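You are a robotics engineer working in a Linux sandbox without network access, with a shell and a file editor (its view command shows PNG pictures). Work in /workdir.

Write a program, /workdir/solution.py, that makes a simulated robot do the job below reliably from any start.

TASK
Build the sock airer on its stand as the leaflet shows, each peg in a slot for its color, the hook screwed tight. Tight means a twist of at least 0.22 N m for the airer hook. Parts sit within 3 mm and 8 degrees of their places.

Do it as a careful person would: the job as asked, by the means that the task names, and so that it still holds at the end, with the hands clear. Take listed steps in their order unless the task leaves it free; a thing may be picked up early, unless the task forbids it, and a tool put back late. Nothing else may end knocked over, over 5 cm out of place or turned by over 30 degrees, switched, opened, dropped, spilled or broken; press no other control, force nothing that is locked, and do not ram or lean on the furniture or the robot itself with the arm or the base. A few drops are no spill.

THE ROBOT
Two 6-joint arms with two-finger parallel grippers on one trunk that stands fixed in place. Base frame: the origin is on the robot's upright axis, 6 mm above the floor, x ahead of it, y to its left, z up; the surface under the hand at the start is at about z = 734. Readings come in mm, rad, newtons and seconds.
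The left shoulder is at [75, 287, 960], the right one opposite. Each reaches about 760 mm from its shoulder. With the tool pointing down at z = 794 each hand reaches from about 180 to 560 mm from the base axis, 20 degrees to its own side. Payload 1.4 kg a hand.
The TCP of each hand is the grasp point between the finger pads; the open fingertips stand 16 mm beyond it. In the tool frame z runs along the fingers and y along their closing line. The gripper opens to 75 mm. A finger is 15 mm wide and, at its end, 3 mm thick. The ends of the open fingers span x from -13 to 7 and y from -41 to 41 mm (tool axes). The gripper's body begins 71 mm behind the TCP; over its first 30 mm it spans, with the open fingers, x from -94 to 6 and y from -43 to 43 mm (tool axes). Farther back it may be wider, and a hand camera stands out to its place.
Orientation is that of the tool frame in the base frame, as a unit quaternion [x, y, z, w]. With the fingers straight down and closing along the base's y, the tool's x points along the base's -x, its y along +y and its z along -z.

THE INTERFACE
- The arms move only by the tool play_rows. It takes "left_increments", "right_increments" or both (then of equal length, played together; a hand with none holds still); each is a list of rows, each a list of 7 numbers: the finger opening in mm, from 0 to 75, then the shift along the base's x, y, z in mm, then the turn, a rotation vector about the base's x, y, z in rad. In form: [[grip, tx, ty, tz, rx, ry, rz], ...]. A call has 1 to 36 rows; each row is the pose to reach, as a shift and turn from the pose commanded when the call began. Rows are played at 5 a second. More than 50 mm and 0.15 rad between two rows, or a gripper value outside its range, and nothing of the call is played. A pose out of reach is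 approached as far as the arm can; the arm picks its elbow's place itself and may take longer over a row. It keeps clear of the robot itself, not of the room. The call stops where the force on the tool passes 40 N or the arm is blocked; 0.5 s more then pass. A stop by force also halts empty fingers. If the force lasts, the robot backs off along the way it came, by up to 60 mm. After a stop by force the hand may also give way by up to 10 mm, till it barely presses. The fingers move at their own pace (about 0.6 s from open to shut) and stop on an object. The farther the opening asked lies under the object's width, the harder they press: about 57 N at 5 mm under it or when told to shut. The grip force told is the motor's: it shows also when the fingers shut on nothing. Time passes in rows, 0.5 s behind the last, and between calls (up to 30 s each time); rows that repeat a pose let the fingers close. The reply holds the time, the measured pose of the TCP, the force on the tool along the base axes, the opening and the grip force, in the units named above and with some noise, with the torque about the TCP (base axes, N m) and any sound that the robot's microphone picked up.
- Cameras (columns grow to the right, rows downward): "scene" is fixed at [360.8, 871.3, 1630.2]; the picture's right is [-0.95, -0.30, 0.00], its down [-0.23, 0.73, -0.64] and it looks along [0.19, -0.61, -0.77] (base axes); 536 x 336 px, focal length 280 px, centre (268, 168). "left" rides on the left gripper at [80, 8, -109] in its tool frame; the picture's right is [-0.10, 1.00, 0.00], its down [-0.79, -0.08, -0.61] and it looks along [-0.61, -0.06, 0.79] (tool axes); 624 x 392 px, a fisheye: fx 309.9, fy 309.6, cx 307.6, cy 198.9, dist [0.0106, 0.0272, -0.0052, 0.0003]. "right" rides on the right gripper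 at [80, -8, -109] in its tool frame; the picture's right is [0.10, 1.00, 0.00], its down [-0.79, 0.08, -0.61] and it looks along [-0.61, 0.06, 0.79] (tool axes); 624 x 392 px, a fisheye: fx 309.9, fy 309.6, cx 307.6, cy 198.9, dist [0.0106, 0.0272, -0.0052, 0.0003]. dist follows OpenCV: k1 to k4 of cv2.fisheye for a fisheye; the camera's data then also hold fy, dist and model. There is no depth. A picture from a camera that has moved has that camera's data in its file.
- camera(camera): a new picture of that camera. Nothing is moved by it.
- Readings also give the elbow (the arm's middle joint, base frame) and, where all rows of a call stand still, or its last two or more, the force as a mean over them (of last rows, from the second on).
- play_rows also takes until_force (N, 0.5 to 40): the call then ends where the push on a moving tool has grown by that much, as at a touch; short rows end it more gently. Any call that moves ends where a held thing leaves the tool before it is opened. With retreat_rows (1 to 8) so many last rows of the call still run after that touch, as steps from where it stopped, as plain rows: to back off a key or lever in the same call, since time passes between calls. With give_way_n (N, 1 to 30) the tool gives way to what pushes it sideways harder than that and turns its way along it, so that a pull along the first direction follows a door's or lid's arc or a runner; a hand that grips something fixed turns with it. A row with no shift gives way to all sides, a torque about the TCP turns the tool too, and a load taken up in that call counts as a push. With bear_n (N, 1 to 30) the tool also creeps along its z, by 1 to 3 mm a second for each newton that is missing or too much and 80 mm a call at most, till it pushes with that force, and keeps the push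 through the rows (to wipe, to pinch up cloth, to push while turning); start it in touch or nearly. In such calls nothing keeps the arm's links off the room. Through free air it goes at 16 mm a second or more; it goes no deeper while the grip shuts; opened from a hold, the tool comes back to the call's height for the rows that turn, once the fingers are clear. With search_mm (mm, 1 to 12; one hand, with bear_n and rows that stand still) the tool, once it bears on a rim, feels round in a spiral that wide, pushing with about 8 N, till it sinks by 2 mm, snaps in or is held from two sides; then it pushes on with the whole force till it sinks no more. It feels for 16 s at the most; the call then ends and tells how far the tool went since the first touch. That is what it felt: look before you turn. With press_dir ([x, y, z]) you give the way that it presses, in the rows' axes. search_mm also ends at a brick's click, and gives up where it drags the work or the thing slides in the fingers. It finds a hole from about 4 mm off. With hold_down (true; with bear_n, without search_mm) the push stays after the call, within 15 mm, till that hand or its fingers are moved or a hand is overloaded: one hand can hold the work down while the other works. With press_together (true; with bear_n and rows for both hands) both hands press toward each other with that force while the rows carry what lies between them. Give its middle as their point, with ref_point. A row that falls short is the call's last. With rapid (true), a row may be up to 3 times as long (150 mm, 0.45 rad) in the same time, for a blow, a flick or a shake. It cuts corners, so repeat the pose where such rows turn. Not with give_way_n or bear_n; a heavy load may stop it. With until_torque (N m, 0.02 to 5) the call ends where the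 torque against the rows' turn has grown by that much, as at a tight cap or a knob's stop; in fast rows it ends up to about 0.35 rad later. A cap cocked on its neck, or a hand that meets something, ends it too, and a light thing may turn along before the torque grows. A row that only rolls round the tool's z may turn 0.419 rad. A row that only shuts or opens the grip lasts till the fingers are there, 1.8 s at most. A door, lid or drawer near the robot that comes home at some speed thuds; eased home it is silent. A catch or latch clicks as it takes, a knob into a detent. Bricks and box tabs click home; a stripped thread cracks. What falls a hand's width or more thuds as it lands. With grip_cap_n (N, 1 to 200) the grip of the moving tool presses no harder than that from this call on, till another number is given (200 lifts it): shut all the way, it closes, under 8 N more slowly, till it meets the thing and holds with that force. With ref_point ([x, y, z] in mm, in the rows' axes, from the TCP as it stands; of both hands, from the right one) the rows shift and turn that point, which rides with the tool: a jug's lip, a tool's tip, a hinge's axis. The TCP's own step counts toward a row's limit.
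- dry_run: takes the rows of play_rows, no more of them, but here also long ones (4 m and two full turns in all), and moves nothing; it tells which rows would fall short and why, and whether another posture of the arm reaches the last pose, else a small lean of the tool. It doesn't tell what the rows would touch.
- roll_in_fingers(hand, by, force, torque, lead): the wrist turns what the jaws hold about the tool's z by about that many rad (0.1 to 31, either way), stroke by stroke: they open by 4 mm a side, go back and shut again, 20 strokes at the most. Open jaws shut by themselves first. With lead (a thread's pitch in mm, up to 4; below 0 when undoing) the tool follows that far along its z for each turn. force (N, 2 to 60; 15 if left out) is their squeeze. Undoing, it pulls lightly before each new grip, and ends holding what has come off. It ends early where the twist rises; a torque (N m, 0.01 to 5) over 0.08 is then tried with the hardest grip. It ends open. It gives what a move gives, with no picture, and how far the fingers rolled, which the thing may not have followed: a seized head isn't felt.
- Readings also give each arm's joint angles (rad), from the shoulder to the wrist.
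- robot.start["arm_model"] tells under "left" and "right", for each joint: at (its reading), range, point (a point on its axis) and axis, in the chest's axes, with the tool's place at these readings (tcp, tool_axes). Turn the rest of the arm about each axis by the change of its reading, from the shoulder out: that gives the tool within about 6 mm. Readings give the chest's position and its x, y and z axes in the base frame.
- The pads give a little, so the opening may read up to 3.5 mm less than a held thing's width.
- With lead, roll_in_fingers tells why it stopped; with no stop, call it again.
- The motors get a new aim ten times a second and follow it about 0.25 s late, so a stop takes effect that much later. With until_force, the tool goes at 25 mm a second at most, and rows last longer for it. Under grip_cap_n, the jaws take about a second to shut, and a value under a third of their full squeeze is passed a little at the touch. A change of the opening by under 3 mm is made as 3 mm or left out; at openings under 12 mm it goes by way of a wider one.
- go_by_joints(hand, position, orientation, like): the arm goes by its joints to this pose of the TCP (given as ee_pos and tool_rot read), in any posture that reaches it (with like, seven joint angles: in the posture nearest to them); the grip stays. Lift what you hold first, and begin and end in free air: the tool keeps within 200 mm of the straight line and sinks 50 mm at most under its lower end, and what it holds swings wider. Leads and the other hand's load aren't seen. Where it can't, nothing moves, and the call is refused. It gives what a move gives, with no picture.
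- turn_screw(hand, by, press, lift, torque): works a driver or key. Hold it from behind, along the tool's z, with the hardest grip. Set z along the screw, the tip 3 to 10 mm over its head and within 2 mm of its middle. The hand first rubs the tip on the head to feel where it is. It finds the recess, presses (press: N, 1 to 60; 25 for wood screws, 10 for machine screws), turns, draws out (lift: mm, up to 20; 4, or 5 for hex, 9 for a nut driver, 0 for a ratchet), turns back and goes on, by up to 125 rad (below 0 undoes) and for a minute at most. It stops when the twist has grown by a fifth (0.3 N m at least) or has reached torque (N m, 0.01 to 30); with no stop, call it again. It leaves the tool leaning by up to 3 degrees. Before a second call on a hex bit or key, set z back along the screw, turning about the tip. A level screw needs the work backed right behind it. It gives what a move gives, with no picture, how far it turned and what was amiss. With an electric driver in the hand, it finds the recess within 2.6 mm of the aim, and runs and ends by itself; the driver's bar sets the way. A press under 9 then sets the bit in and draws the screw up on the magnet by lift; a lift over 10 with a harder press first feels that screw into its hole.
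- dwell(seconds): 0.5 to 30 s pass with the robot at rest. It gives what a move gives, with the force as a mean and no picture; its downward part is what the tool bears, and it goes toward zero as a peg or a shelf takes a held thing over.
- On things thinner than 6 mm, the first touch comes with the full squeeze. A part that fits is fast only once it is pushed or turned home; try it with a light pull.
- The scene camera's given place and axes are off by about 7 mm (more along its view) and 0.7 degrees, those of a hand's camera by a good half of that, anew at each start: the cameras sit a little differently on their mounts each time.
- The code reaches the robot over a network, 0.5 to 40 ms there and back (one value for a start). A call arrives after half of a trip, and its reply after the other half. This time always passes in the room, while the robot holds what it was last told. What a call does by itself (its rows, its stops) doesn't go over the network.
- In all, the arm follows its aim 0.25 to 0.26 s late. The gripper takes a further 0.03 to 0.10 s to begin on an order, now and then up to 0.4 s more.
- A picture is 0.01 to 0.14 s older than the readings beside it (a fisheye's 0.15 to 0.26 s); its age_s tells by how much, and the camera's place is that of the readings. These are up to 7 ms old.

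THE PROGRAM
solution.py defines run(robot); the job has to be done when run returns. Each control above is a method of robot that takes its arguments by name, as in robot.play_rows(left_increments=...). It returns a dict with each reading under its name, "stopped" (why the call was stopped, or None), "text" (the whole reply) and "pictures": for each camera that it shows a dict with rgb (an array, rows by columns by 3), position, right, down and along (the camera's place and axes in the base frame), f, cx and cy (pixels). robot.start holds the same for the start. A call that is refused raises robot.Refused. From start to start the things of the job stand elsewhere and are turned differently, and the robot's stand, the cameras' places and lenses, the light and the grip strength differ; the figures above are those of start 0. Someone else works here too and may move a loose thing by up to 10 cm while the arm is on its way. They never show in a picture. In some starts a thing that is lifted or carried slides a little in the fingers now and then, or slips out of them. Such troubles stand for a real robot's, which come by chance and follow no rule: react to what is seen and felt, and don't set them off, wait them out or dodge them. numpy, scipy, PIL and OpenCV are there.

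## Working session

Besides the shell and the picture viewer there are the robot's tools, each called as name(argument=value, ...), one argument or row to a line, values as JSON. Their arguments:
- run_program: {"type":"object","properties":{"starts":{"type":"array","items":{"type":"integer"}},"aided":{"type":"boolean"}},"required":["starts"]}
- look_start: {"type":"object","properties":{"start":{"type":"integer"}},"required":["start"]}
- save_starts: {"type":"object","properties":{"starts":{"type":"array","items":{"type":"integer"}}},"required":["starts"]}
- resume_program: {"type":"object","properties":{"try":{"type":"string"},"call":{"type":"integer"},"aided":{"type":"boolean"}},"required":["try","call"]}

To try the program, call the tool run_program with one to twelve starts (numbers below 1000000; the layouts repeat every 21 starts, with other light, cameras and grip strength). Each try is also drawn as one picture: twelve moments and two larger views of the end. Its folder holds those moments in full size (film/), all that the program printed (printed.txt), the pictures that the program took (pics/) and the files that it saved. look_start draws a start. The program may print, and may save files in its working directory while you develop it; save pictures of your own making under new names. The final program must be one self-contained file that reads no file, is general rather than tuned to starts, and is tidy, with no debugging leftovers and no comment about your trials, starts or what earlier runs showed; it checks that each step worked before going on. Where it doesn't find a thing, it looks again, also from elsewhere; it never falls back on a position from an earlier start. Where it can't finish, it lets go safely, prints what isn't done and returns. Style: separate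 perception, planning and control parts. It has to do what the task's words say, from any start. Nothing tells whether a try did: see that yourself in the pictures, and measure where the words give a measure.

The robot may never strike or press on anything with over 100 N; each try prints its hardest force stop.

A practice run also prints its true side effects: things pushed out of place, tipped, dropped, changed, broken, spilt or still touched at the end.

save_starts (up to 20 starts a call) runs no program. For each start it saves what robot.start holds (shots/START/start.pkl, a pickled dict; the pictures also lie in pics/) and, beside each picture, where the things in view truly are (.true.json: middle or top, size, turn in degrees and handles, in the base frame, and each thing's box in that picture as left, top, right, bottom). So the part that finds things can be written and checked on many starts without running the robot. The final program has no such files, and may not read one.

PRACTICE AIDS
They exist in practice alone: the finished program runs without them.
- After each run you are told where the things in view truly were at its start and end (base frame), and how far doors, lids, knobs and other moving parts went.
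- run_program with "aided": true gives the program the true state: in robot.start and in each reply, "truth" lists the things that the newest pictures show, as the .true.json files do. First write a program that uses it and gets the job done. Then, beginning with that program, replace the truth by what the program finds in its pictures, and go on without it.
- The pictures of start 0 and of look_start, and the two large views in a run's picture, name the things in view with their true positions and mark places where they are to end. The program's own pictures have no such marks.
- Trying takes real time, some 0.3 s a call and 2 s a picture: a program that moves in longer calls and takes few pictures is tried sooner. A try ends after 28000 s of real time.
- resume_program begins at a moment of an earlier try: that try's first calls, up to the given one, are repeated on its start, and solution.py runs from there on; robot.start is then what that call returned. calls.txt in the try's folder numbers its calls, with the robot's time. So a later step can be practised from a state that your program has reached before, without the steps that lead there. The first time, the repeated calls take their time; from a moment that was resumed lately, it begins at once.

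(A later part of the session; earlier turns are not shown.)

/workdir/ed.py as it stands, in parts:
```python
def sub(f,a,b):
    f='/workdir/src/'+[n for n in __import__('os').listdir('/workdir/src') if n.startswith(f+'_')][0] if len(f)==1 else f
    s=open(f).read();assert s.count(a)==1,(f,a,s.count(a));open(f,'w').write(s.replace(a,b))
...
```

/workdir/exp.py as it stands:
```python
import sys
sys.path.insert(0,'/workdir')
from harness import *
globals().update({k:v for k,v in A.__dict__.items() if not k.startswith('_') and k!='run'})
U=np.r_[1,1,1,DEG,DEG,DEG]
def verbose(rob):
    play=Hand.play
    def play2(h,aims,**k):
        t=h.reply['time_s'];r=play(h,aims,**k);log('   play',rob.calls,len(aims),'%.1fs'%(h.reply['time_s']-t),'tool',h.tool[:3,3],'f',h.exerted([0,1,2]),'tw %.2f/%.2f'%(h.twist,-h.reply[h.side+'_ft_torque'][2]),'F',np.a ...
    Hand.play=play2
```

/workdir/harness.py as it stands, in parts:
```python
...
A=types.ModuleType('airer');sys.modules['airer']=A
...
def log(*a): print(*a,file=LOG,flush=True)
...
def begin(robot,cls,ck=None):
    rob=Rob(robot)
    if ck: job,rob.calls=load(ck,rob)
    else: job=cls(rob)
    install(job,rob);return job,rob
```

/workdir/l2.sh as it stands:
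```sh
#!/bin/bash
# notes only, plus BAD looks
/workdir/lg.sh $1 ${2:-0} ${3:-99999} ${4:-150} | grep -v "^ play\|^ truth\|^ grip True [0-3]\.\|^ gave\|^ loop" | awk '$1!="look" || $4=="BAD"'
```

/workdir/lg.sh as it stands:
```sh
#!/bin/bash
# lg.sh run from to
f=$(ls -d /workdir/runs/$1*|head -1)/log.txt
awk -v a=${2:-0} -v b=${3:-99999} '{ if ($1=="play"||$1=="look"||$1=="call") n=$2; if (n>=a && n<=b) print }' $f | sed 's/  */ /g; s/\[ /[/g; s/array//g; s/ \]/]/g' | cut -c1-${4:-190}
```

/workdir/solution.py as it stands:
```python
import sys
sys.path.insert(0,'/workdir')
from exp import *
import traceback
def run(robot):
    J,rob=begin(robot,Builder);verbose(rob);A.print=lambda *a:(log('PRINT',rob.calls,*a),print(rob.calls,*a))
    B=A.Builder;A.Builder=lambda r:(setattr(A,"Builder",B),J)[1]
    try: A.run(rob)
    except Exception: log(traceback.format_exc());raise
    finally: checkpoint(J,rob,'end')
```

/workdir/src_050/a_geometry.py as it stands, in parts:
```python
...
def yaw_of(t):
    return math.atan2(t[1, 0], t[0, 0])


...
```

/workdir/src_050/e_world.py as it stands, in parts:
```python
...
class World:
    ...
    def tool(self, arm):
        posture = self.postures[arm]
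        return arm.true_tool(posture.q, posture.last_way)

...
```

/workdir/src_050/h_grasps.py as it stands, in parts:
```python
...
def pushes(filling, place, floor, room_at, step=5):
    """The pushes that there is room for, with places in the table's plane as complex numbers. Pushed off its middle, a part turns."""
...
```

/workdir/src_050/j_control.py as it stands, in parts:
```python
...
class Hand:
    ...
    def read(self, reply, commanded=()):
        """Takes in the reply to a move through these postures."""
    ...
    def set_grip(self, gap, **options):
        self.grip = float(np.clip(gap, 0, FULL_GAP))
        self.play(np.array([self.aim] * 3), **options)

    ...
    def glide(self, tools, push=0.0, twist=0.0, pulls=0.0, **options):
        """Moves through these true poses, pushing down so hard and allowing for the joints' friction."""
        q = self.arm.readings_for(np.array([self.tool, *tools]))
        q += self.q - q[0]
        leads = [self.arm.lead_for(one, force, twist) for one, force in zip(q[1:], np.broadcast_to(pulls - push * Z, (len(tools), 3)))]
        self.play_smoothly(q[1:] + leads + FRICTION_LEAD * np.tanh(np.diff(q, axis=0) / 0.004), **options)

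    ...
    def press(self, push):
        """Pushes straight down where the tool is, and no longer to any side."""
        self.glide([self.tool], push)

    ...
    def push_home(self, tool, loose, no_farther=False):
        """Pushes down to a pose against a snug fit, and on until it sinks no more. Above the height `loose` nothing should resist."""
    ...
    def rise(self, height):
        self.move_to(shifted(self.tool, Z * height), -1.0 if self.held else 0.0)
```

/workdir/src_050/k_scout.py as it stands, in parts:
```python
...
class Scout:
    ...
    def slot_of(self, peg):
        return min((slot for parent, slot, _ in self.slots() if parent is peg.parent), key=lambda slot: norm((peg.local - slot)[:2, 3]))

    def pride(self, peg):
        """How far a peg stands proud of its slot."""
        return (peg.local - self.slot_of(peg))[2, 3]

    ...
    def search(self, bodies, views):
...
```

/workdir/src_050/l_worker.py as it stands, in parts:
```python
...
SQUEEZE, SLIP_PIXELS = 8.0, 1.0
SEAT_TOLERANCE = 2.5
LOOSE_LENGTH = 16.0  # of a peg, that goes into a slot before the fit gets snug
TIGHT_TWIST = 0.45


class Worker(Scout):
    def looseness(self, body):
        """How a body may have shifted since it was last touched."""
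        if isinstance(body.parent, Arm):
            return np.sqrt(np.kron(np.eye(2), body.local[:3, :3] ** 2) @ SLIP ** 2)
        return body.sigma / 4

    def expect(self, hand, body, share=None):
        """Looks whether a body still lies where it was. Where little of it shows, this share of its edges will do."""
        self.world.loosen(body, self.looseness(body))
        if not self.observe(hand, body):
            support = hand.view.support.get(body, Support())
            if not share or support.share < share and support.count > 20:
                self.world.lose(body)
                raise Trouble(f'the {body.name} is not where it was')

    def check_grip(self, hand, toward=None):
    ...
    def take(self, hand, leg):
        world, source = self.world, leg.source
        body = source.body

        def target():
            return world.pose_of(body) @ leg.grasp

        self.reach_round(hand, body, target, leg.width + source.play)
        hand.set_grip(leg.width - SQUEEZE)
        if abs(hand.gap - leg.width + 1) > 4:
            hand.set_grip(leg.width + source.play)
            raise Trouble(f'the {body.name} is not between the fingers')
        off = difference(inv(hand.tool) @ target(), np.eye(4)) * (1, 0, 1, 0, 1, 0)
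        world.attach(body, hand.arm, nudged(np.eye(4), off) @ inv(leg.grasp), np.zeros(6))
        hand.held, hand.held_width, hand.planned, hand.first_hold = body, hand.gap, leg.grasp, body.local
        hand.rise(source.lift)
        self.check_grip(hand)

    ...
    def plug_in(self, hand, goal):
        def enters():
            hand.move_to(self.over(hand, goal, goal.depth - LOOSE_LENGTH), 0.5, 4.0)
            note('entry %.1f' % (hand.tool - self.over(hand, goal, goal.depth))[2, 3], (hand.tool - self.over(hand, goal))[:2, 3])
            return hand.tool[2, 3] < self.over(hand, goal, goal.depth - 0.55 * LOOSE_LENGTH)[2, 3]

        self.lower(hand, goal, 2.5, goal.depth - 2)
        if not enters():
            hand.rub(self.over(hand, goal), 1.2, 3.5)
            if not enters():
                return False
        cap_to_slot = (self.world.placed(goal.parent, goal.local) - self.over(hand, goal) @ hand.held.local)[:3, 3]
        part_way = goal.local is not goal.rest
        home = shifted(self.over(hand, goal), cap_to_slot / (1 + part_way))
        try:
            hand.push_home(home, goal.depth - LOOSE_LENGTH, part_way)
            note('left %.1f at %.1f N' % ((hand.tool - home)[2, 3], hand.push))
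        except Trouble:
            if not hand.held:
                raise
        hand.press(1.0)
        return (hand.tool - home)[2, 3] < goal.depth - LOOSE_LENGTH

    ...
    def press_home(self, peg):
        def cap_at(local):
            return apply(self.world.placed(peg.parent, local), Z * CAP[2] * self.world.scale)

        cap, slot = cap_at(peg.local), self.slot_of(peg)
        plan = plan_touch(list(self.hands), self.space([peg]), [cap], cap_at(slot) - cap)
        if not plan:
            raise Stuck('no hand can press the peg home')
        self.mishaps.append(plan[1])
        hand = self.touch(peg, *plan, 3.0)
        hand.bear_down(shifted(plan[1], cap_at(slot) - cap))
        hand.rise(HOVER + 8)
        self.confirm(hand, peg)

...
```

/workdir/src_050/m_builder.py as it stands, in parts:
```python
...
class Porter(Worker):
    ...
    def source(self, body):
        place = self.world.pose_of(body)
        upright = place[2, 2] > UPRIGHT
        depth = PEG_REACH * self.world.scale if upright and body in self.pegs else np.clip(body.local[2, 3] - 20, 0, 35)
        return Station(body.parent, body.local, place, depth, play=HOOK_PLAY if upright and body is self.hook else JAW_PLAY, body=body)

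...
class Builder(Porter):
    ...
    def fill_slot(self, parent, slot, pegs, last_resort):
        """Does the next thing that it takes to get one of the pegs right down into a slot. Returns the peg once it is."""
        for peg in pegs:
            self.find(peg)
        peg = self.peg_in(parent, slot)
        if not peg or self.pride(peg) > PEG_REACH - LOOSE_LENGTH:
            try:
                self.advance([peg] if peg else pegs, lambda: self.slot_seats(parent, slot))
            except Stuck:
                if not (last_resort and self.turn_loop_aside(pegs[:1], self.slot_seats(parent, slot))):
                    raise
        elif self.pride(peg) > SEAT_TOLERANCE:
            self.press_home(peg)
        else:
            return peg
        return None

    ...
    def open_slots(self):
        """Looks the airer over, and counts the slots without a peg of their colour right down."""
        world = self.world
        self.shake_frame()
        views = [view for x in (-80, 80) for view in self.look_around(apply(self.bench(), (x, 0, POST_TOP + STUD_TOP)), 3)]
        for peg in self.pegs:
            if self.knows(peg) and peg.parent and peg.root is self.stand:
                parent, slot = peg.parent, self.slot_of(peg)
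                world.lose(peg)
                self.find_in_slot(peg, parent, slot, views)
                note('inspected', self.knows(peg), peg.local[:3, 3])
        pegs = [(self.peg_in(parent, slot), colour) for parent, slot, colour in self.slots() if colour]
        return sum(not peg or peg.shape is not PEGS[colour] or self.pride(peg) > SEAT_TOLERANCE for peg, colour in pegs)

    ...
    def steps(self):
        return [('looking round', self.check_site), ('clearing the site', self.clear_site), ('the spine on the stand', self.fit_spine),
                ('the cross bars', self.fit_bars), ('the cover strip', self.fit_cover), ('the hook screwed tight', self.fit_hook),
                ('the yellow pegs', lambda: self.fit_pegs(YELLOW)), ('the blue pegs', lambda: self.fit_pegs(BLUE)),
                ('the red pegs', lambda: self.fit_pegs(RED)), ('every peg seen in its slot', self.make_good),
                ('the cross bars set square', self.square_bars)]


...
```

```bash
cd /workdir && python3 t71.py 050_start98 | sed 's/np.float64//g' | cut -c1-700; grep "^inspected" runs/050_start98/log.txt | sed 's/  */ /g' | tr '\n' ';'; ./l2.sh 050_start98 771 1110 | head -70
```

```text
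81 [('start98', 1070, (40.2), 3), ('start98', 1229, (18.2), 4), ('start98', 1385, (41.2), 3), ('start98', 1661, (2.2), 2), ('start98', 1666, (2.2), 2), ('start98', 1683, (2.2), 2), ('start98', 1686, (2.2), 2), ('start98', 1691, (2.2), 2), ('start98', 1710, (2.2), 2)]
inspected True [-60.6 -0.1 12. ];inspected True [115.4 0.5 12.1];inspected True [-60.4 -1. 13.8];inspected True [-115.4 -0.7 11.7];inspected True [-115.2 0.1 11.1];inspected True [148.4 -0.3 13.6];inspected True [115.4 -0.1 11.3];inspected True [59.6 -0.1 11.6];inspected True [-60. 0.2 12. ];inspected True [-115.1 0.4 12.4];inspected True [60. 0.2 12. ];inspected True [115.2 0.2 11.9];inspected True [-148.3 -0. 13.7];inspected True [60.2 -0. 11.9]; look 771 l BAD 0.78 rack:65/0.51/34/0.56 d1.9 spine:27/0.44/5/0.80 d2.0
seat [0. 0. -0.1 0.1 0.3 -0.2]
PRINT 771 Done: the hook screwed tight
route peg inf []
PRINT 771 Leaving a slot for later: no hand gets the peg to its place
route peg 2.2 [('left', '36', 'w16', ([-9. , 0. , 19.6]), ([636. , 184.6, 848.5]), 0.0)]
realigned [-0. 0. -0.1 0. 0. -0.]
 look 777 l BAD 0.87 peg:14/0.50/9/0.67 d0.4
entry -17.5 [-2.7 1.3]
rocked 12 N to -8.8
rocked 12 N to -10.3
rocked 12 N to -10.5
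left -10.5 at 11.8 N
seat [-0.1 0. 0.6 -0.1 0.4 179.7]
route peg 4.2 [('right', '52', 'w16', ([13.6, 0. , 17.8]), ([633.7, -19.9, 856.]), 2.2666666666666666)]
 look 811 r BAD 0.82 
entry -13.3 [0.7 -0.1]
left -2.9 at 2.9 N
 look 846 r BAD 0.74 cross:21/0.52/2/0.50 d3.4
seat [-0.4 -0.5 -1.1 -0.2 2.2 1.5]
route peg 2.3 [('right', '44', 'w16', ([11.3, 0. , 18.8]), ([511.8, 86. , 848.7]), 0.0)]
entry -15.2 [-0.6 -0.8]
rocked 12 N to -3.4
rocked 12 N to -3.7
left -3.7 at 12.2 N
seat [-0.1 0. 0.5 1.7 -1.5 -179.3]
route peg 6.2 [('right', '16', 'w16', ([3.7, 0. , 20.1]), ([415.8, -156.8, 811.6]), 0.0), ('left', '36', 'w16', ([-9. , 0. , 19.6]), ([513.7, 188.4, 8
entry -20.6 [-0. -0.7]
rocked 12 N to -0.1
rocked 12 N to -0.0
left -0.0 at 12.8 N
seat [-0.3 -0.5 -0.7 -0.5 -0.7 1.6]
route peg 1.9 [('left', '36', 'w16', ([-9. , 0. , 19.6]), ([513.4, 188. , 848.]), 0.0)]
 look 939 l BAD 0.84 cross:49/0.88/8/0.38 d1.5
entry -16.2 [-1.2 0.8]
rocked 12 N to -5.8
rocked 12 N to -6.5
left -6.5 at 12.0 N
seat [0. 0.1 0.6 -1. -0.1 -179.]
route peg 1.6 [('right', '32', 'w16', ([7.9, 0. , 19.8]), ([511. , -16.4, 848.]), 0.0)]
 look 973 r BAD 0.87 cross:46/0.87/5/0.40 d2.5
entry -18.5 [0.3 -0.4]
rocked 12 N to -5.1
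rocked 12 N to -6.1
rocked 12 N to -6.5
left -6.5 at 11.9 N
seat [-0.1 0.1 0.3 -0.9 0.5 0.]
route peg inf []
route peg 10.7 [('right', '20', 'w22', ([0. , -4.7, 20.1]), ([415.2, -267.2, 811.7]), 0.0), ('left', '56', 'w16', ([-14.8, 0. , 17.1]), ([634.9, 82.1,
strokes left 48.0000000000516 [270. 402.]
 look 1005 l BAD 0.77 rack:63/0.54/28/0.64 d1.8 spine:39/0.38/12/0.58 d1.3
seat [-0. -0. 0.5 0. 0.1 -0.1]
route peg 10.7 [('right', '20', 'w22', ([0. , -4.7, 20.1]), ([415.2, -267.2, 811.7]), 0.0), ('left', '56', 'w16', ([-14.8, 0. , 17.1]), ([634.5, 82.8,
entry -20.1 [-0.5 0.]
rocked 12 N to 0.4
rocked 12 N to 0.7
rocked 16 N to 0.4
rocked 20 N to -0.1
left -0.1 at 20.7 N
seat [0.5 0.8 -0.2 0.5 0.1 1.4]
route peg 5.5 [('left', '56', 'w16', ([-14.8, 0. , 17.1]), ([634.3, 82.6, 882.5]), 3.1333333333333333)]
 look 1050 l BAD 0.75 
 grip True 5.4 px [0.2 0. -0.1 0.3 2.5 -0.] 0.82
entry -18.2 [-0.1 1.2]
left 0.7 at 4.2 N
seat [0.5 -0.2 39. 0.3 -1.7 -1.3]
bore 8.5 N to -6.6
seat [0.8 0.5 -38.9 0. 0.4 2.7]
strokes left 48.0000000000516 [270. 402.]
 call 1099 play_rows stopped in row 20 (left hand): the torque grew by the amount asked; the commanded pose is now the measured one stopped in row 20 
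```

```bash
cd /workdir && python3 - <<'EOF'
import glob,re,numpy as np
v=[]
for f in sorted(glob.glob('runs/04[5-9]*/log.txt')+glob.glob('runs/050*/log.txt')):
    for l in open(f):
        if l.startswith('inspected'):
            a=np.array(re.search(r'\[(.*)\]',l).group(1).split(),float);p=a[2]-(14 if abs(a[0])>140 else 12);v.append(p)
            if abs(p)>1.2: print(f[5:-8],l.strip())
v=np.array(v);print(len(v),np.percentile(v,[1,10,50,90,99]))
EOF
grep -n "SPINE_HEIGHT *[,=]" src/b_shapes.py | head -2
```

```text
045_start10 inspected True [115.3   0.1  10.5]
045_start2 inspected True [59.2  0.8 14. ]
045_start2 inspected True [59.6 -1.  13.5]
045_start6 inspected True [59.6 -0.3 10.6]
049_start76 inspected True [-115.1   -0.3   10.6]
049_start79 inspected True [-148.6    0.6   12.7]
050_start82 inspected True [-60.1  -0.1  13.3]
050_start98 inspected True [-60.4  -1.   13.8]
375 [-1.226 -0.9   -0.3    0.4    1.004]
94:SPINE_LENGTH, SPINE_HEIGHT, SPINE_BLOCKS, END_SLOT, NOTCH_PITCH, NOTCH_WIDTH = 336.0, 14.0, 22.0, 148.0, 100.0, 29.4
114:    shape.slotted_strip(SPINE_LENGTH, SPINE_HEIGHT, (-END_SLOT, END_SLOT))
```

```bash
cd /workdir && cat > e1.py <<'EOF'
from ed import *
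sub('l', "SEAT_TOLERANCE = 2.5\n", "SEAT_TOLERANCE = 2.5\nPRIDE_ALLOWED = (-np.inf, 1.5, SEAT_TOLERANCE)  # for a peg that has been pushed home never, once and more often\n")
sub('l', '''class Worker(Scout):
    def looseness''', '''class Worker(Scout):
    def __init__(self, robot):
        super().__init__(robot)
        self.pushes = collections.Counter()

    def is_home(self, peg):
        return self.pride(peg) < PRIDE_ALLOWED[min(self.pushes[peg], 2)]

    def looseness''')
sub('l', "        hand.rise(source.lift)\n", "        self.pushes[body] = 0\n        hand.rise(source.lift)\n")
sub('l', "            hand.push_home(home, goal.depth - LOOSE_LENGTH, part_way)\n", "            hand.push_home(home, goal.depth - LOOSE_LENGTH, part_way)\n            self.pushes[hand.held] += not part_way\n")
sub('l', "        cap, slot = cap_at(peg.local), self.slot_of(peg)\n", "        self.pushes[peg] += 1\n        cap, slot = cap_at(peg.local), self.slot_of(peg)\n")
sub('m', "        elif self.pride(peg) > SEAT_TOLERANCE:\n", "        elif not self.is_home(peg):\n")
sub('m', "or self.pride(peg) > SEAT_TOLERANCE for peg, colour in pegs)", "or not self.is_home(peg) for peg, colour in pegs)")
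EOF
python3 e1.py; head -30 src/a_geometry.py; ./lg.sh 050_start98 1099 1104 170 | grep -v truth; grep -n "class Dry" -A62 t46.py | cut -c1-220
```

```text
import contextlib
import functools
import itertools
import math
from dataclasses import dataclass, field, replace

import cv2
import numpy as np
from scipy import ndimage
from scipy.spatial import ConvexHull
from scipy.spatial.transform import Rotation

# =============================================================================
# Geometry. Lengths are in mm, angles in rad; a pose is a 4 x 4 matrix.
# =============================================================================

DEG = math.pi / 180
X, Y, Z = np.eye(3)
DOWN = np.diag([-1.0, 1.0, -1.0])
UPRIGHT = 0.8  # the cosine of the tilt up to which a part counts as upright


def unit(v):
    v = np.asarray(v, float)
    return v / (np.linalg.norm(v, axis=-1, keepdims=True) + 1e-12)


def skew(v):
    return np.array([[0, -v[2], v[1]], [v[2], 0, -v[0]], [-v[1], v[0], 0]])

 call 1099 play_rows stopped in row 20 (left hand): the torque grew by the amount asked; the commanded pose is now the measured one stopped in row 20 (left hand): the tor
 play 1099 58 6.0s tool [563.4 84. 878.8] f [0.3 -0.5 1.2] tw -0.00/-0.01 F [-0.3 0.5 -1.2] gap 29.5 {'until_torque': 0.2} 
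 play 1100 2 0.9s tool [562.3 82.8 877.3] f [-0.7 -0.2 -0.2] tw -0.37/-0.11 F [-0.9 0.5 2.4] gap 29.5 
 play 1101 1 0.8s tool [562.3 82.2 877.6] f [-1. -0.4 -0.4] tw -0.43/-0.17 F [-1.4 1.5 1.6] gap 29.5 
 gave -0.14 -0.42658289429672075
 play 1102 1 0.7s tool [562.5 83.3 877.6] f [-0.5 -0.1 -0.1] tw -0.06/-0.00 F [-0.9 -0.3 2.3] gap 29.5 
 play 1103 3 1.4s tool [559.6 84.8 873.6] f [0.1 -0.3 0.3] tw -0.07/0.05 F [0. 0.6 3.] gap 59.5 
 play 1104 4 1.3s tool [553.1 89.3 893.4] f [-0.7 -0.2 2.6] tw -0.02/-0.01 F [0.5 -0.6 -0.9] gap 59.5 
4:class Dry(Builder):
5-    def take(s,h,leg):
6-        b=leg.source.body;s.world.postures[h.arm]=Posture(h.arm.readings_for(shifted(leg.source.place,Z*leg.source.lift)@leg.grasp),np.zeros(6),leg.width)
7-        s.world.attach(b,h.arm,inv(leg.grasp),np.zeros(6));h.held,h.held_width,h.planned=b,leg.width,leg.grasp;b.local=nudged(np.eye(4),s.rng.normal(size=6)*(1.5,0,1.5,0,.03,0)*(b in s.pegs))@b.local;h.grip=leg.width
8-        s.out.append(h.side[0]+b.name[:2]+'%d'%(np.degrees(np.arccos(-(leg.source.place@leg.grasp)[2,2]))+.5)+('x' if b in s.pegs and leg.width>19*s.world.scale else ''))
9-    def put(s,h,g):
10-        if not find_way(h.arm,h.q,h.arm.readings_for(shifted(g.place,Z*g.lift)@inv(h.held.local)),s.space(),s.balls(h)): s.out[-1]+='NOWAY'
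11-    def let_go(s,h,g):
12-        b,h.held=h.held,None
13-        s.out[-1]+='_' if g.parent is None else 'R' if g.parent is s.rack else 'T%d'%(g.turn/DEG) if g.turn else '^%.1f'%g.cost if g.cost else ''
14-        s.world.attach(b,g.parent,settled(b.shape,s.world.scale,g.local) if g.parent is None else g.local,SEATED)
15-    def shove(s,b,p):
16-        s.out.append('PUSH%s(%d,%d)%s%d'%(b.name[:2],*p.way[:2],p.touch[0].side[0],np.degrees(np.arccos(-p.touch[1][2,2]))));s.mishaps.append(p.touch[1])
17-        b.local=s.world.local_to(None,nudged(p.place,s.rng.normal(size=6)*(4,4,0,0,0,.08)))
18-    def stroke(s,h,g,w,lo,hi):
19-        s.out.append('screw %s%d/%d'%(h.side[0],np.degrees(np.arccos(-g[2,2])),(hi-lo)/DEG));s.hook.local=HOOK_SEAT@flat_pose((0,0,0),s.yaw);h.rise=lambda *a:None;return True
20-    def stroke_back(s,a,h,*r): s.out.append('BACK%d'%(a/DEG));s.hook.local=s.hook.local@flat_pose((0,0,0),a)
21-    def press_home(s,peg):
22-        p=plan_touch(list(s.hands),s.space([peg]),[apply(s.world.pose_of(peg),Z*CAP[2]*s.world.scale)],-Z*s.pride(peg));s.out[-1]+='P%s%d'%(p[0].side[0],np.degrees(np.arccos(-p[1][2,2]))) if p else 'NOPRESS'
23-        peg.local=s.slot_of(peg)
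24-    def open_slots(s): return sum(not s.peg_in(p,l) or s.pride(s.peg_in(p,l))>2.5 for p,l,c in s.slots() if c)
25-    def confirm(s,*a): pass
26-    def square_bars(s):
27-        for b in s.bars: b.local=b.local@flat_pose((0,0,0),0.04)
28-        Builder.square_bars(s)
29-    def guide(s,leg): leg.source.body.local=leg.goal.local;s.out.append('G%s%d/%d'%(leg.arm.side[0],np.degrees(np.arccos(-leg.grasp[2,2])),leg.grasp[0,3]))
30-if __name__=='__main__':
31-  if len(sys.argv)!=2 or os.environ.get("QUIET"): A.note=lambda *a:None
32-  for k in map(int,sys.argv[1:] or range(21)):
33-    J,W=layout(k,Dry);table(J);J.out=[];J.rng=np.random.default_rng(k);J.yaw=k;t=time.time()
34-    for name,step in J.steps()[1:]:
35-        try: step();J.out.append('|')
36-        except Stuck as e: J.out.append('STUCK %s'%e)
37-    print(k,'%.0fs'%(time.time()-t),*J.out,flush=True)
```

```bash
cd /workdir && sed -i '1i import collections' src/a_geometry.py && cat > t101.py <<'EOF'
"""twists at the end of screwing"""
import glob,re,sys
for f in sorted(sum([glob.glob(f'runs/{r}_start*/log.txt') for r in sys.argv[1:]],[])):
    L=open(f).read().split('\n');tilt=''
    for i,l in enumerate(L):
        if l.startswith('strokes'): tilt=l.split()[1][0]+l.split()[2][:2]
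        if l.startswith('   gave') and not any(x.startswith('   gave') for x in L[i+1:i+3]):
            tw=[re.search(r'tw (\S+)',x).group(1).replace('0.','.') if ' tw ' in x else 'STOP' if 'torque grew' in x else 'g'+x.split()[1] if 'gave' in x else '' for x in L[i-7:i+1]]
            print(f[5:-8].replace('start',''),tilt,' '.join(filter(None,tw))[-100:])
EOF
python3 t101.py 049 050; grep -n "^STIFFNESS\|^FRICTION_LEAD" src/c_arm.py
```

```text
049_21 l44 -.03/.01 .06/-.01 .03/.05 STOP -.00/.05 -.36/-.12 -.45/-.14 g0.02
049_55 l52 -.14/-.07 g-0.70 -.10/-.09 g-0.75 -.20/-.04 g-0.56 -.38/-.11 g-0.25
049_55 l52 -.05/.06 -.01/-.01 -.42/-.03 -.25/-.05 -.28/-.05 g-0.40 -.45/-.04 g-0.00
049_55 l52 -.02/-.01 -.04/-.04 -.02/.01 -.32/-.05 -.31/-.08 -.36/-.07 g-0.23
049_55 l52 -.29/-.08 g-0.38 -.21/-.08 g-0.61 -.19/-.02 g-0.61 -.25/-.02 g-0.48
049_55 l52 -.02/-.02 STOP -.00/-.00 -.18/-.31 -.36/-.26 g-0.42 -.40/-.19 g-0.24
049_56 l48 -.14/-.05 g-0.69 -.20/-.02 g-0.56 -.20/-.10 g-0.52 -.20/-.02 g-0.54
049_56 l48 -.01/.02 STOP -.00/.07 -.24/-.04 -.27/-.09 g-0.38 -.45/.01 g-0.00
049_56 l48 -.07/.02 STOP .00/-.00 -.24/-.11 -.38/-.16 g-0.39
049_76 l52 .02/-.01 -.01/.06 -.35/-.43 -.27/-.22 -.26/-.14 g-0.37 -.45/-.09 g-0.00
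049_76 l52 -.09/.06 STOP .00/.08 -.26/-.03 -.37/-.04 g-0.23
049_79 l52 -.15/-.02 -.18/-.06 -.43/-.05 -.17/-.01 -.41/-.04 g-0.11
049_79 l52 -.20/-.00 g-0.64 -.19/-.07 g-0.62 -.23/-.05 g-0.46 -.21/-.05 g-0.51
049_79 l52 -.19/-.04 g-0.56 -.22/-.01 g-0.49 -.21/-.04 g-0.49 -.20/-.05 g-0.56
049_79 l52 -.07/-.00 -.07/.02 -.36/-.05 -.40/-.07 -.19/-.07 g-0.61 -.42/-.05 g-0.14
049_79 l52 .05/-.01 .06/.02 -.04/.01 STOP .00/.05 -.35/.03 -.44/-.02 g-0.09
050_100 l52 -.00/.02 STOP -.00/-.03 -.33/-.09 -.43/-.22 g-0.20
050_58 l52 .11/.02 .05/.02 .14/.04 STOP -.00/-.00 -.26/-.11 -.44/-.16 g-0.04
050_58 l52 .06/.02 STOP -.00/.02 -.33/-.03 -.40/-.14 g-0.43 -.45/-.12 g0.00
050_82 l36 .04/.04 STOP .00/-.03 -.30/-.10 -.41/-.18 g-0.20
050_84 l44 .02/-.00 STOP -.00/-.03 -.26/-.06 -.35/-.27 g-0.50 -.41/-.14 g-0.22
050_97 l40 .08/.06 STOP .00/-.05 -.27/-.11 -.30/-.23 g-0.76 -.39/-.16 g-0.26
050_98 l48 .00/-.02 .03/.01 .05/.01 STOP -.00/.05 -.35/-.06 -.42/-.06 g-0.15
050_98 l48 -.00/-.01 .03/-.02 STOP -.00/-.01 -.37/-.11 -.43/-.17 g-0.14
8:STIFFNESS = np.array([80.0, 80.0, 80.0, 10.0, 10.0, 10.0])  # N m per rad that the command leads by
9:FRICTION_LEAD = np.array([3.5, 10.0, 8.0, 6.0, 6.0, 3.5]) * 1e-3
```

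```bash
cd /workdir && cat > sol_exp.py <<'EOF'
import sys
sys.path.insert(0,'/workdir')
from exp import *
import traceback
class Fin(BaseException): pass
def probe(J,h,twist):
    if not h.reply['stopped']: return False
    start=h.tool
    def rd(tag):
        r=h.robot.dwell(seconds=0.6);h.read(r)
        log('PROBE',tag,'angle %.2f'%(-yaw_of(h.tool@inv(start))/DEG),'mine %.2f'%-h.twist,'T',np.round(np.array(r[h.side+'_ft_torque'])*100),'F',np.array(r[h.side+'_ft_force']),'gap',h.gap);return r[h.side+'_ft_torque'][2]
    rd('start')
    for tw in np.arange(0.0,0.65,0.1):
        h.glide(J.arc(h.tool,0.015,0.04),1.0,-tw);rd('a%.1f'%tw)
    h.press(1.0);rd('relax')
    h.glide(J.arc(h.tool,-0.015,0.04),1.0,0);rd('back')
    for tw in np.arange(0.0,2.6,0.1):
        h.glide(J.arc(h.tool,0.015,0.04),1.0,-tw);rd('b%.1f'%tw)
        if -yaw_of(h.tool@inv(start))>0.7: break
    h.press(1.0);h.set_grip(60);h.rise(40)
    raise Fin()
def run(robot):
    J,rob=begin(robot,Builder);verbose(rob);A.print=lambda *a:log('PRINT',rob.calls,*a)
    Worker.withstands=probe
    try:
        for name,step in J.steps()[:6]: step()
    except Fin: pass
    except Exception: log(traceback.format_exc());raise
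EOF
cp sol_exp.py solution.py; for r in runs/04[5-9]* runs/050*; do grep -m1 "^strokes" $r/log.txt 2>/dev/null | awk -v r=${r##*start} '{printf "%d:%s%d ", r%21, substr($2,1,1), $3}'; done; python3 - <<'EOF'
import glob,re,numpy as np
v=[]
for f in glob.glob('/workdir/runs/04[5-9]*/log.txt')+glob.glob('/workdir/runs/050*/log.txt'):
    L=open(f).read().split('\n')
    for i,l in enumerate(L):
        if 'until_torque' in l and 'torque grew' not in L[i-1]: v.append([float(x) for x in re.search(r'tw (\S+)',l).group(1).split('/')])
v=np.array(v);print();print(len(v),np.percentile(v,[0,1,5,50,95,99,100],axis=0).T)
EOF
```

```text
0:l40 10:l12 12:l12 15:l12 19:l36 2:l12 4:l12 6:l12 8:l12 14:l48 1:l12 13:l52 14:l48 16:l52 0:l44 13:l52 14:l48 13:l52 16:l52 16:l52 16:l52 19:l36 0:l44 13:l40 14:l48 
477 [[-0.51   -0.4124 -0.32   -0.14   -0.02    0.0448  0.11  ]
 [-0.43   -0.12   -0.09   -0.05    0.      0.0248  0.07  ]]
```

run_program(
  starts=[27,82,76],
  aided=true,
)

```text
start 27: the program ran to its end; ended at 929 s after 501 calls; force stops 0; side effects: airer hook is still touched; picture: runs/051_start27/film.png
truly, at the start (base frame, mm): airer spine middle [469.0, 379.0, 770.0], turned -173.0 degrees; cross bar middle [438.0, 463.0, 754.0], turned -8.0 degrees; cross bar middle [596.0, 526.0, 754.0], turned 168.0 degrees; cross bar middle [531.0, 619.0, 754.0], turned 169.0 degrees; cover strip middle [683.0, -192.0, 753.0], turned 17.0 degrees; red hanging peg middle [444.0, -174.0, 788.0], turned -95.0 degrees; red hanging peg middle [355.0, -115.0, 788.0], turned -95.0 degrees; yellow hanging peg middle [313.0, -61.0, 788.0], turned -95.0 degrees; yellow hanging peg middle [305.0, -162.0, 788.0], turned -95.0 degrees; yellow hanging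 peg middle [347.0, -216.0, 788.0], turned -95.0 degrees; yellow hanging peg middle [406.0, -69.0, 788.0], turned -95.0 degrees; yellow hanging peg middle [398.0, -170.0, 788.0], turned -95.0 degrees; yellow hanging peg middle [440.0, -224.0, 788.0], turned -95.0 degrees; blue hanging peg middle [309.0, -111.0, 788.0], turned -95.0 degrees; blue hanging peg middle [300.0, -212.0, 788.0], turned -95.0 degrees; blue hanging peg middle [360.0, -65.0, 788.0], turned -95.0 degrees
truly, at the end (base frame, mm): airer spine middle [484.0, 175.0, 841.0], turned -95.0 degrees; cross bar middle [484.0, 174.0, 837.0], turned -5.0 degrees; cross bar middle [476.0, 82.0, 837.0], turned 174.0 degrees; cross bar middle [493.0, 268.0, 837.0], turned 174.0 degrees; cover strip middle [484.0, 175.0, 848.0], turned 85.0 degrees; airer hook middle [481.0, 175.0, 887.0], turned -160.0 degrees; sock airer leaflet middle [792.0, 131.0, 885.0], turned -115.0 degrees

start 82: the program ran to its end; ended at 967 s after 546 calls; force stops 0; side effects: none; picture: runs/051_start82/film.png
truly, at the start (base frame, mm): airer spine middle [526.0, 247.0, 767.0], turned -8.0 degrees; cross bar middle [509.0, 332.0, 749.0], turned 5.0 degrees; cross bar middle [565.0, 166.0, 749.0], turned 178.0 degrees; cross bar middle [509.0, 486.0, 749.0], turned -18.0 degrees; cover strip middle [655.0, -293.0, 748.0], turned 169.0 degrees; red hanging peg middle [491.0, -335.0, 787.0], turned -93.0 degrees; red hanging peg middle [392.0, -275.0, 787.0], turned -93.0 degrees; yellow hanging peg middle [343.0, -217.0, 787.0], turned -93.0 degrees; yellow hanging peg middle [338.0, -328.0, 787.0], turned -93.0 degrees; yellow hanging peg middle [386.0, -386.0, 787.0], turned -93.0 degrees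; yellow hanging peg middle [445.0, -222.0, 787.0], turned -93.0 degrees; yellow hanging peg middle [440.0, -333.0, 787.0], turned -93.0 degrees; yellow hanging peg middle [489.0, -391.0, 787.0], turned -93.0 degrees; blue hanging peg middle [340.0, -273.0, 787.0], turned -93.0 degrees; blue hanging peg middle [335.0, -383.0, 787.0], turned -93.0 degrees; blue hanging peg middle [394.0, -220.0, 787.0], turned -93.0 degrees
truly, at the end (base frame, mm): airer spine middle [511.0, 17.0, 844.0], turned -93.0 degrees; cross bar middle [511.0, 17.0, 840.0], turned -3.0 degrees; cross bar middle [516.0, 120.0, 840.0], turned 177.0 degrees; cross bar middle [507.0, -86.0, 840.0], turned -5.0 degrees; cover strip middle [511.0, 17.0, 852.0], turned -93.0 degrees; red hanging peg middle [491.0, -335.0, 787.0], turned -93.0 degrees; red hanging peg middle [392.0, -275.0, 787.0], turned -93.0 degrees; yellow hanging peg middle [343.0, -217.0, 787.0], turned -93.0 degrees; yellow hanging peg middle [338.0, -328.0, 787.0], turned -93.0 degrees; yellow hanging peg middle [386.0, -386.0, 787.0], turned -93.0 degrees; yellow hanging peg middle [445.0, -222.0, 787.0], turned -93.0 degrees; yellow hanging peg middle [440.0, -333.0, 787.0], turned -93.0 degrees; yellow hanging peg middle [489.0, -391.0, 787.0], turned -93.0 degrees; blue hanging peg middle [340.0, -273.0, 787.0], turned -93.0 degrees; blue hanging peg middle [335.0, -383.0, 787.0], turned -93.0 degrees; blue hanging peg middle [394.0, -220.0, 787.0], turned -93.0 degrees

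start 76: the program ran to its end; ended at 1129 s after 595 calls; force stops 0; side effects: none; picture: runs/051_start76/film.png
truly, at the start (base frame, mm): airer spine middle [567.0, 216.0, 753.0], turned 14.0 degrees; cross bar middle [539.0, 317.0, 736.0], turned -8.0 degrees; cross bar middle [568.0, 385.0, 736.0], turned -2.0 degrees; cross bar middle [514.0, 457.0, 736.0], turned -170.0 degrees; cover strip middle [429.0, 39.0, 735.0], turned 65.0 degrees; red hanging peg middle [547.0, -322.0, 771.0], turned -92.0 degrees; red hanging peg middle [454.0, -267.0, 771.0], turned -92.0 degrees; yellow hanging peg middle [409.0, -214.0, 771.0], turned -92.0 degrees; yellow hanging peg middle [404.0, -316.0, 771.0], turned -92.0 degrees; yellow hanging peg middle [450.0, -369.0, 771.0], turned -92.0 degrees; yellow hanging peg middle [503.0, -218.0, 771.0], turned -92.0 degrees; yellow hanging peg middle [499.0, -320.0, 771.0], turned -92.0 degrees; yellow hanging peg middle [544.0, -373.0, 771.0], turned -92.0 degrees; blue hanging peg middle [407.0, -265.0, 771.0], turned -92.0 degrees; blue hanging peg middle [402.0, -367.0, 771.0], turned -92.0 degrees; blue hanging peg middle [456.0, -216.0, 771.0], turned -92.0 degrees
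truly, at the end (base frame, mm): airer spine middle [570.0, 28.0, 824.0], turned 88.0 degrees; cross bar middle [565.0, -67.0, 821.0], turned -4.0 degrees; cross bar middle [574.0, 123.0, 821.0], turned -3.0 degrees; cross bar middle [570.0, 28.0, 821.0], turned 177.0 degrees; cover strip middle [569.0, 28.0, 831.0], turned 87.0 degrees; red hanging peg middle [547.0, -322.0, 771.0], turned -92.0 degrees; red hanging peg middle [454.0, -267.0, 771.0], turned -92.0 degrees; yellow hanging peg middle [409.0, -214.0, 771.0], turned -92.0 degrees; yellow hanging peg middle [404.0, -316.0, 771.0], turned -92.0 degrees; yellow hanging peg middle [450.0, -369.0, 771.0], turned -92.0 degrees; yellow hanging peg middle [503.0, -218.0, 771.0], turned -92.0 degrees; yellow hanging peg middle [499.0, -320.0, 771.0], turned -92.0 degrees; yellow hanging peg middle [544.0, -373.0, 771.0], turned -92.0 degrees; blue hanging peg middle [407.0, -265.0, 771.0], turned -92.0 degrees; blue hanging peg middle [402.0, -367.0, 771.0], turned -92.0 degrees; blue hanging peg middle [456.0, -216.0, 771.0], turned -92.0 degrees
```

```bash
cd /workdir; for s in 27 82 76; do echo == $s $(grep -m1 ^strokes runs/051_start$s/log.txt); grep -E "^PROBE|crack|sound|click" runs/051_start$s/log.txt | sed 's/PROBE //; s/angle //; s/mine //; s/  */ /g; s/\[ /[/g; s/\. / /g; s/\.\]/]/g; s/ gap.*//' | cut -c1-120; done
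```

```text
== 27 strokes left 12.00000000026956 [249.3 440.7]
start -0.00 -0.00 T [0 7 -2] F [0.7 0.4 -1.1]
a0.0 0.68 0.07 T [2 -3 8] F [-1.4 -2.3 1.2]
a0.1 0.85 0.27 T [0 6 15] F [1.7 -1.8 2.4]
a0.2 1.35 0.31 T [-2 5 18] F [1.2 -1.7 0.8]
a0.3 1.97 0.39 T [-2 10 25] F [1.3 -1.8 1.8]
a0.4 3.20 0.37 T [1 12 27] F [2.1 -2.3 3.6]
a0.5 4.49 0.46 T [-2 5 32] F [1.3 -1.9 4.1]
a0.6 6.15 0.48 T [-2 6 34] F [2.2 -2.3 4.1]
relax 6.11 0.04 T [8 -1 1] F [0.2 -2.7 1.8]
back 5.83 -0.15 T [0 3 -4] F [1.8 -2.4 3.6]
b0.0 5.95 0.17 T [1 4 9] F [1.9 -3.2 4 ]
b0.1 5.96 0.28 T [0 7 13] F [2.6 -2.3 3.1]
b0.2 6.19 0.35 T [1 6 18] F [1.2 -2.8 4.8]
b0.3 6.47 0.43 T [-1 7 29] F [0.9 -2.7 1.6]
b0.4 7.13 0.48 T [-1 11 32] F [1.9 -1.3 3.7]
b0.5 8.42 0.46 T [-3 11 31] F [2 -1.5 4.1]
b0.6 10.07 0.49 T [-2 13 28] F [2 -2.5 3.1]
b0.7 12.85 0.39 T [-5 15 27] F [2.3 -2.1 3.7]
b0.8 16.43 0.34 T [-1 14 22] F [3 -2.3 3.8]
b0.9 21.45 0.19 T [-3 10 6] F [2.3 -2.1 4.1]
b1.0 26.85 0.22 T [-2 6 12] F [2.3 -1.4 3.2]
b1.1 31.37 0.49 T [-1 12 32] F [2.2 -2.7 1.8]
b1.2 36.13 0.53 T [-6 12 40] F [2.6 -2.4 1.5]
b1.3 40.76 0.64 T [-4 13 45] F [2.9 -2.4 2.8]
== 82 strokes left 36.00000000007887 [258. 396.]
start -0.01 0.00 T [2 -4 -3] F [-0.3 0.6 1.6]
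a0.0 0.30 0.15 T [0 -4 -5] F [-1.1 0.7 -1.8]
a0.1 0.69 0.26 T [4 -2 4] F [-1.9 0.3 0.2]
a0.2 1.20 0.34 T [-5 -4 10] F [-2.2 0.9 -1.9]
a0.3 2.34 0.30 T [-2 -2 11] F [-3 0.5 -0.8]
a0.4 3.60 0.37 T [-2 6 11] F [-1.9 0.2 0 ]
a0.5 4.68 0.51 T [1 11 18] F [-2.7 0.7 -1.2]
a0.6 6.40 0.45 T [-1 12 14] F [-1 0.5 -1.5]
relax 6.23 0.05 T [-5 4 0] F [-0.3 0.5 -3.1]
back 5.55 -0.14 T [0 6 -6] F [0.4 -1.5 -0.4]
b0.0 5.97 0.13 T [-5 8 3] F [-0.4 0.4 0 ]
b0.1 6.50 0.24 T [2 5 3] F [-2 0.5 0.7]
b0.2 6.94 0.32 T [3 -7 19] F [-2 0.1 0.1]
b0.3 7.75 0.38 T [4 -4 20] F [-3.3 0.4 -2.4]
b0.4 8.92 0.36 T [4 -4 14] F [-0.5 0.6 0.2]
b0.5 10.27 0.43 T [4 -3 20] F [-1 -0.1 -0.5]
b0.6 12.11 0.42 T [0 6 14] F [0.1 0.8 1.4]
b0.7 14.75 0.28 T [2 -2 13] F [-2.1 1 -1 ]
b0.8 17.73 0.32 T [3 5 10] F [-3.3 0.4 -1.3]
b0.9 20.73 0.35 T [1 8 14] F [-1.1 0.3 -0.6]
b1.0 23.52 0.49 T [4 9 32] F [-1.6 0.1 -3.9]
b1.1 26.80 0.40 T [3 11 22] F [-0.1 0.7 0.3]
b1.2 30.23 0.52 T [16 22 36] F [-3.3 1.2 0.1]
b1.3 33.74 0.54 T [5 14 42] F [0 -0.1 -0.8]
b1.4 37.08 0.68 T [-4 41 28] F [0.5 1.6 -1.7]
b1.5 39.71 0.93 T [34 53 41] F [0.2 -0.1 1.3]
b1.6 42.46 1.00 T [35 61 37] F [-0.7 -0.3 0.1]
== 76 strokes left 52.000000000044764 [270. 396.]
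start 0.14 -0.03 T [4 2 -4] F [-0.8 -0.2 1.9]
a0.0 0.96 0.12 T [8 -11 4] F [0.6 -0.3 0.2]
a0.1 1.83 0.18 T [7 -7 8] F [0.8 -0.3 -0.4]
a0.2 2.82 0.24 T [10 -9 7] F [0.7 0.2 0.2]
a0.3 3.97 0.29 T [10 -12 12] F [0.6 -0.3 0.1]
a0.4 5.37 0.34 T [-3 -4 16] F [1.8 1.2 0.5]
a0.5 6.91 0.39 T [-4 -4 22] F [0.6 0.6 0.4]
a0.6 8.51 0.49 T [-7 -2 16] F [0.9 0.8 1 ]
relax 8.44 0.01 T [4 -5 0] F [1.3 0.2 0.3]
back 8.18 -0.15 T [4 6 -6] F [1.7 0.3 0.1]
b0.0 8.25 0.18 T [6 -7 2] F [1.2 -0.5 0.3]
b0.1 8.43 0.31 T [-1 -5 13] F [1.5 -0.7 0.2]
b0.2 8.92 0.35 T [4 -10 16] F [0.6 1.1 -0.2]
b0.3 9.44 0.45 T [-5 -1 15] F [-0.1 0.7 0.4]
b0.4 10.35 0.45 T [-5 -4 19] F [-0.1 1.7 -0.7]
b0.5 11.49 0.47 T [-3 -3 21] F [0.8 0.4 0 ]
b0.6 12.84 0.54 T [-9 -1 25] F [1.4 2.3 0.4]
b0.7 14.68 0.53 T [-6 3 24] F [-0.5 2 0 ]
b0.8 16.65 0.58 T [-7 1 22] F [0.4 1.4 -0.9]
b0.9 19.00 0.59 T [-9 -1 26] F [0.1 2.4 -0.6]
b1.0 21.45 0.64 T [-8 0 35] F [0.1 2 -0.7]
b1.1 24.17 0.69 T [-7 1 40] F [0.2 1.7 -0.7]
b1.2 26.84 0.78 T [-7 6 46] F [0.3 2.9 -0.1]
b1.3 29.61 0.85 T [-11 5 46] F [1.2 3.8 0.2]
b1.4 32.67 0.84 T [-13 7 49] F [-0.1 3.9 0 ]
b1.5 35.72 0.95 T [-17 15 52] F [-1.3 4.3 0.6]
b1.6 38.75 1.04 T [-14 15 56] F [-0.3 3.4 -0.4]
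b1.7 41.91 0.99 T [-17 13 58] F [0.2 4.2 -0.3]
```

```bash
cd /workdir && for s in 27 82 76; do grep -E "^PROBE" runs/051_start$s/log.txt | awk '{printf "%s:%s ", $4, $NF}'; echo; done; grep -n "def make_hook\|def hook_shape\|^HOOK\|KNOB_RADIUS *[,=]" src/b_shapes.py; sed -n '/def .*hook/,/return/p' src/b_shapes.py; sed -n '/^def pinches_of/,/^def strain/p' src/h_grasps.py | grep -n -i -A12 "HOOK"; grep "truth" runs/051_start27/log.txt | tail -3 | cut -c1-200; ls runs/051_start27 runs/051_start27/film | head -30 | tr '\n' ' '
```

```text
-0.00:26.8 0.68:26.8 0.85:26.8 1.35:26.8 1.97:26.8 3.20:26.8 4.49:26.8 6.15:26.8 6.11:26.8 5.83:26.8 5.95:26.8 5.96:26.8 6.19:26.8 6.47:26.8 7.13:26.8 8.42:26.8 10.07:26.8 12.85:26.8 16.43:26.5 21.45:26.0 26.85:25.5 31.37:25.2 36.13:25.2 40.76:25.2 
-0.01:29.4 0.30:29.4 0.69:29.4 1.20:29.4 2.34:29.3 3.60:29.3 4.68:29.3 6.40:29.3 6.23:29.3 5.55:29.3 5.97:29.3 6.50:29.3 6.94:29.3 7.75:29.3 8.92:29.3 10.27:29.3 12.11:29.1 14.75:29.0 17.73:28.6 20.73:28.5 23.52:28.5 26.80:28.3 30.23:28.6 33.74:28.6 37.08:28.6 39.71:28.5 42.46:29.0 
0.14:25.7 0.96:25.7 1.83:25.7 2.82:25.7 3.97:25.7 5.37:25.7 6.91:25.7 8.51:25.7 8.44:25.7 8.18:25.7 8.25:25.7 8.43:25.7 8.92:25.7 9.44:25.7 10.35:25.7 11.49:25.7 12.84:25.7 14.68:25.7 16.65:25.7 19.00:25.7 21.45:25.4 24.17:25.7 26.84:25.7 29.61:25.7 32.67:25.7 35.72:26.0 38.75:26.0 41.91:26.0 
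101:KNOB_RADIUS, KNOB_HEIGHT, KNOB_TOP, WIRE_RADIUS, LOOP_HEIGHT = 15.15, 15.9, 20.7, 2.0, 55.0
160:def make_hook():
163:    shape.add(np.r_[ring(KNOB_RADIUS, 0), ring(KNOB_RADIUS, KNOB_HEIGHT), ring(10.7, KNOB_TOP)], GREEN, spacing=3.5)
def make_hook():
    """Its origin is in the knob's open face; the loop lies in the x-z plane."""
    shape = Shape()
    shape.add(np.r_[ring(KNOB_RADIUS, 0), ring(KNOB_RADIUS, KNOB_HEIGHT), ring(10.7, KNOB_TOP)], GREEN, spacing=3.5)
    shape.hole(0, 0, 4.2, GREEN, up=-1)
    blob = WIRE_RADIUS * np.r_[np.eye(3), -np.eye(3)]
    for a, b in zip(WIRE[:-1], WIRE[1:]):
        shape.solid(np.r_[a + blob, b + blob], STEEL)
    loop = [((-x, -1.5, bottom), (x, 1.5, top)) for x, bottom, top in ((7, KNOB_TOP, 72), (12.5, 42, 68), (17, 47, 62))]
    return shape.done(((-12.5, -12.5, 0), (12.5, 12.5, KNOB_TOP)), *loop)
4:    if shape is HOOK:
5-        point, width, on_face = scale * Z * KNOB_HEIGHT / 2, 1.93 * scale * KNOB_RADIUS, (Z, scale * KNOB_HEIGHT / 2 - 3)
6-        if up[2] > UPRIGHT:
7-            for closing in ring(1, 0)[2:5]:
8-                found += pinches(point, closing, width, [on_face])
9-        else:
10-            for lean in (0, -15 * DEG, 15 * DEG):
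11-                room = scale * KNOB_RADIUS - 5 - 20 * abs(lean)
12-                found += pinches(point, rot(Z * lean) @ unit(np.cross(up, Z)), width, [(up, room), on_face], 3 * abs(lean))
13-            found += pinches(scale * Z * KNOB_TOP / 2 + 9 * unit(up * (1, 1, 0)), Z, scale * KNOB_TOP, [(up, 4.5)], 0.8)
14-    elif shape in PEGS.values():
15-        size = scale * np.array(CAP)
16-        for k, closing in enumerate((X, Y)):
    truth spine[-1.   2.8  0. ] cross[-0.6  4.3  0. ] cross[-1.8  3.9  0.4] cross[-1.1  2.8  0.1] cover[-0.6  4.1  0.5] hook[-0.8  3.5  0.9]
    truth spine[-1.   2.7  0. ] cross[-0.6  4.3  0. ] cross[-1.7  3.9  0.4] cross[-1.1  2.8  0.1] cover[-0.5  4.1  0.5] hook[-0.5  3.4  0.4]
    truth spine[-1.1  2.5  0. ] cross[-0.7  3.8  0.8] cross[-1.3  3.7  0.8] cross[-1.5  2.7  1.4] cover[-1.6  3.5  0.3] hook[-0.3  2.4  1.1]
runs/051_start27: calls.txt dbg film film.png log.txt pics printed.txt solution.py  runs/051_start27/film: 00_0s.png 01_39s.png 02_64s.png 03_119s.png 04_163s.png 05_232s.png 06_290s.png 07_406s.png 08_505s.png 09_708s.png 10_831s.png 11_929s.png 
```

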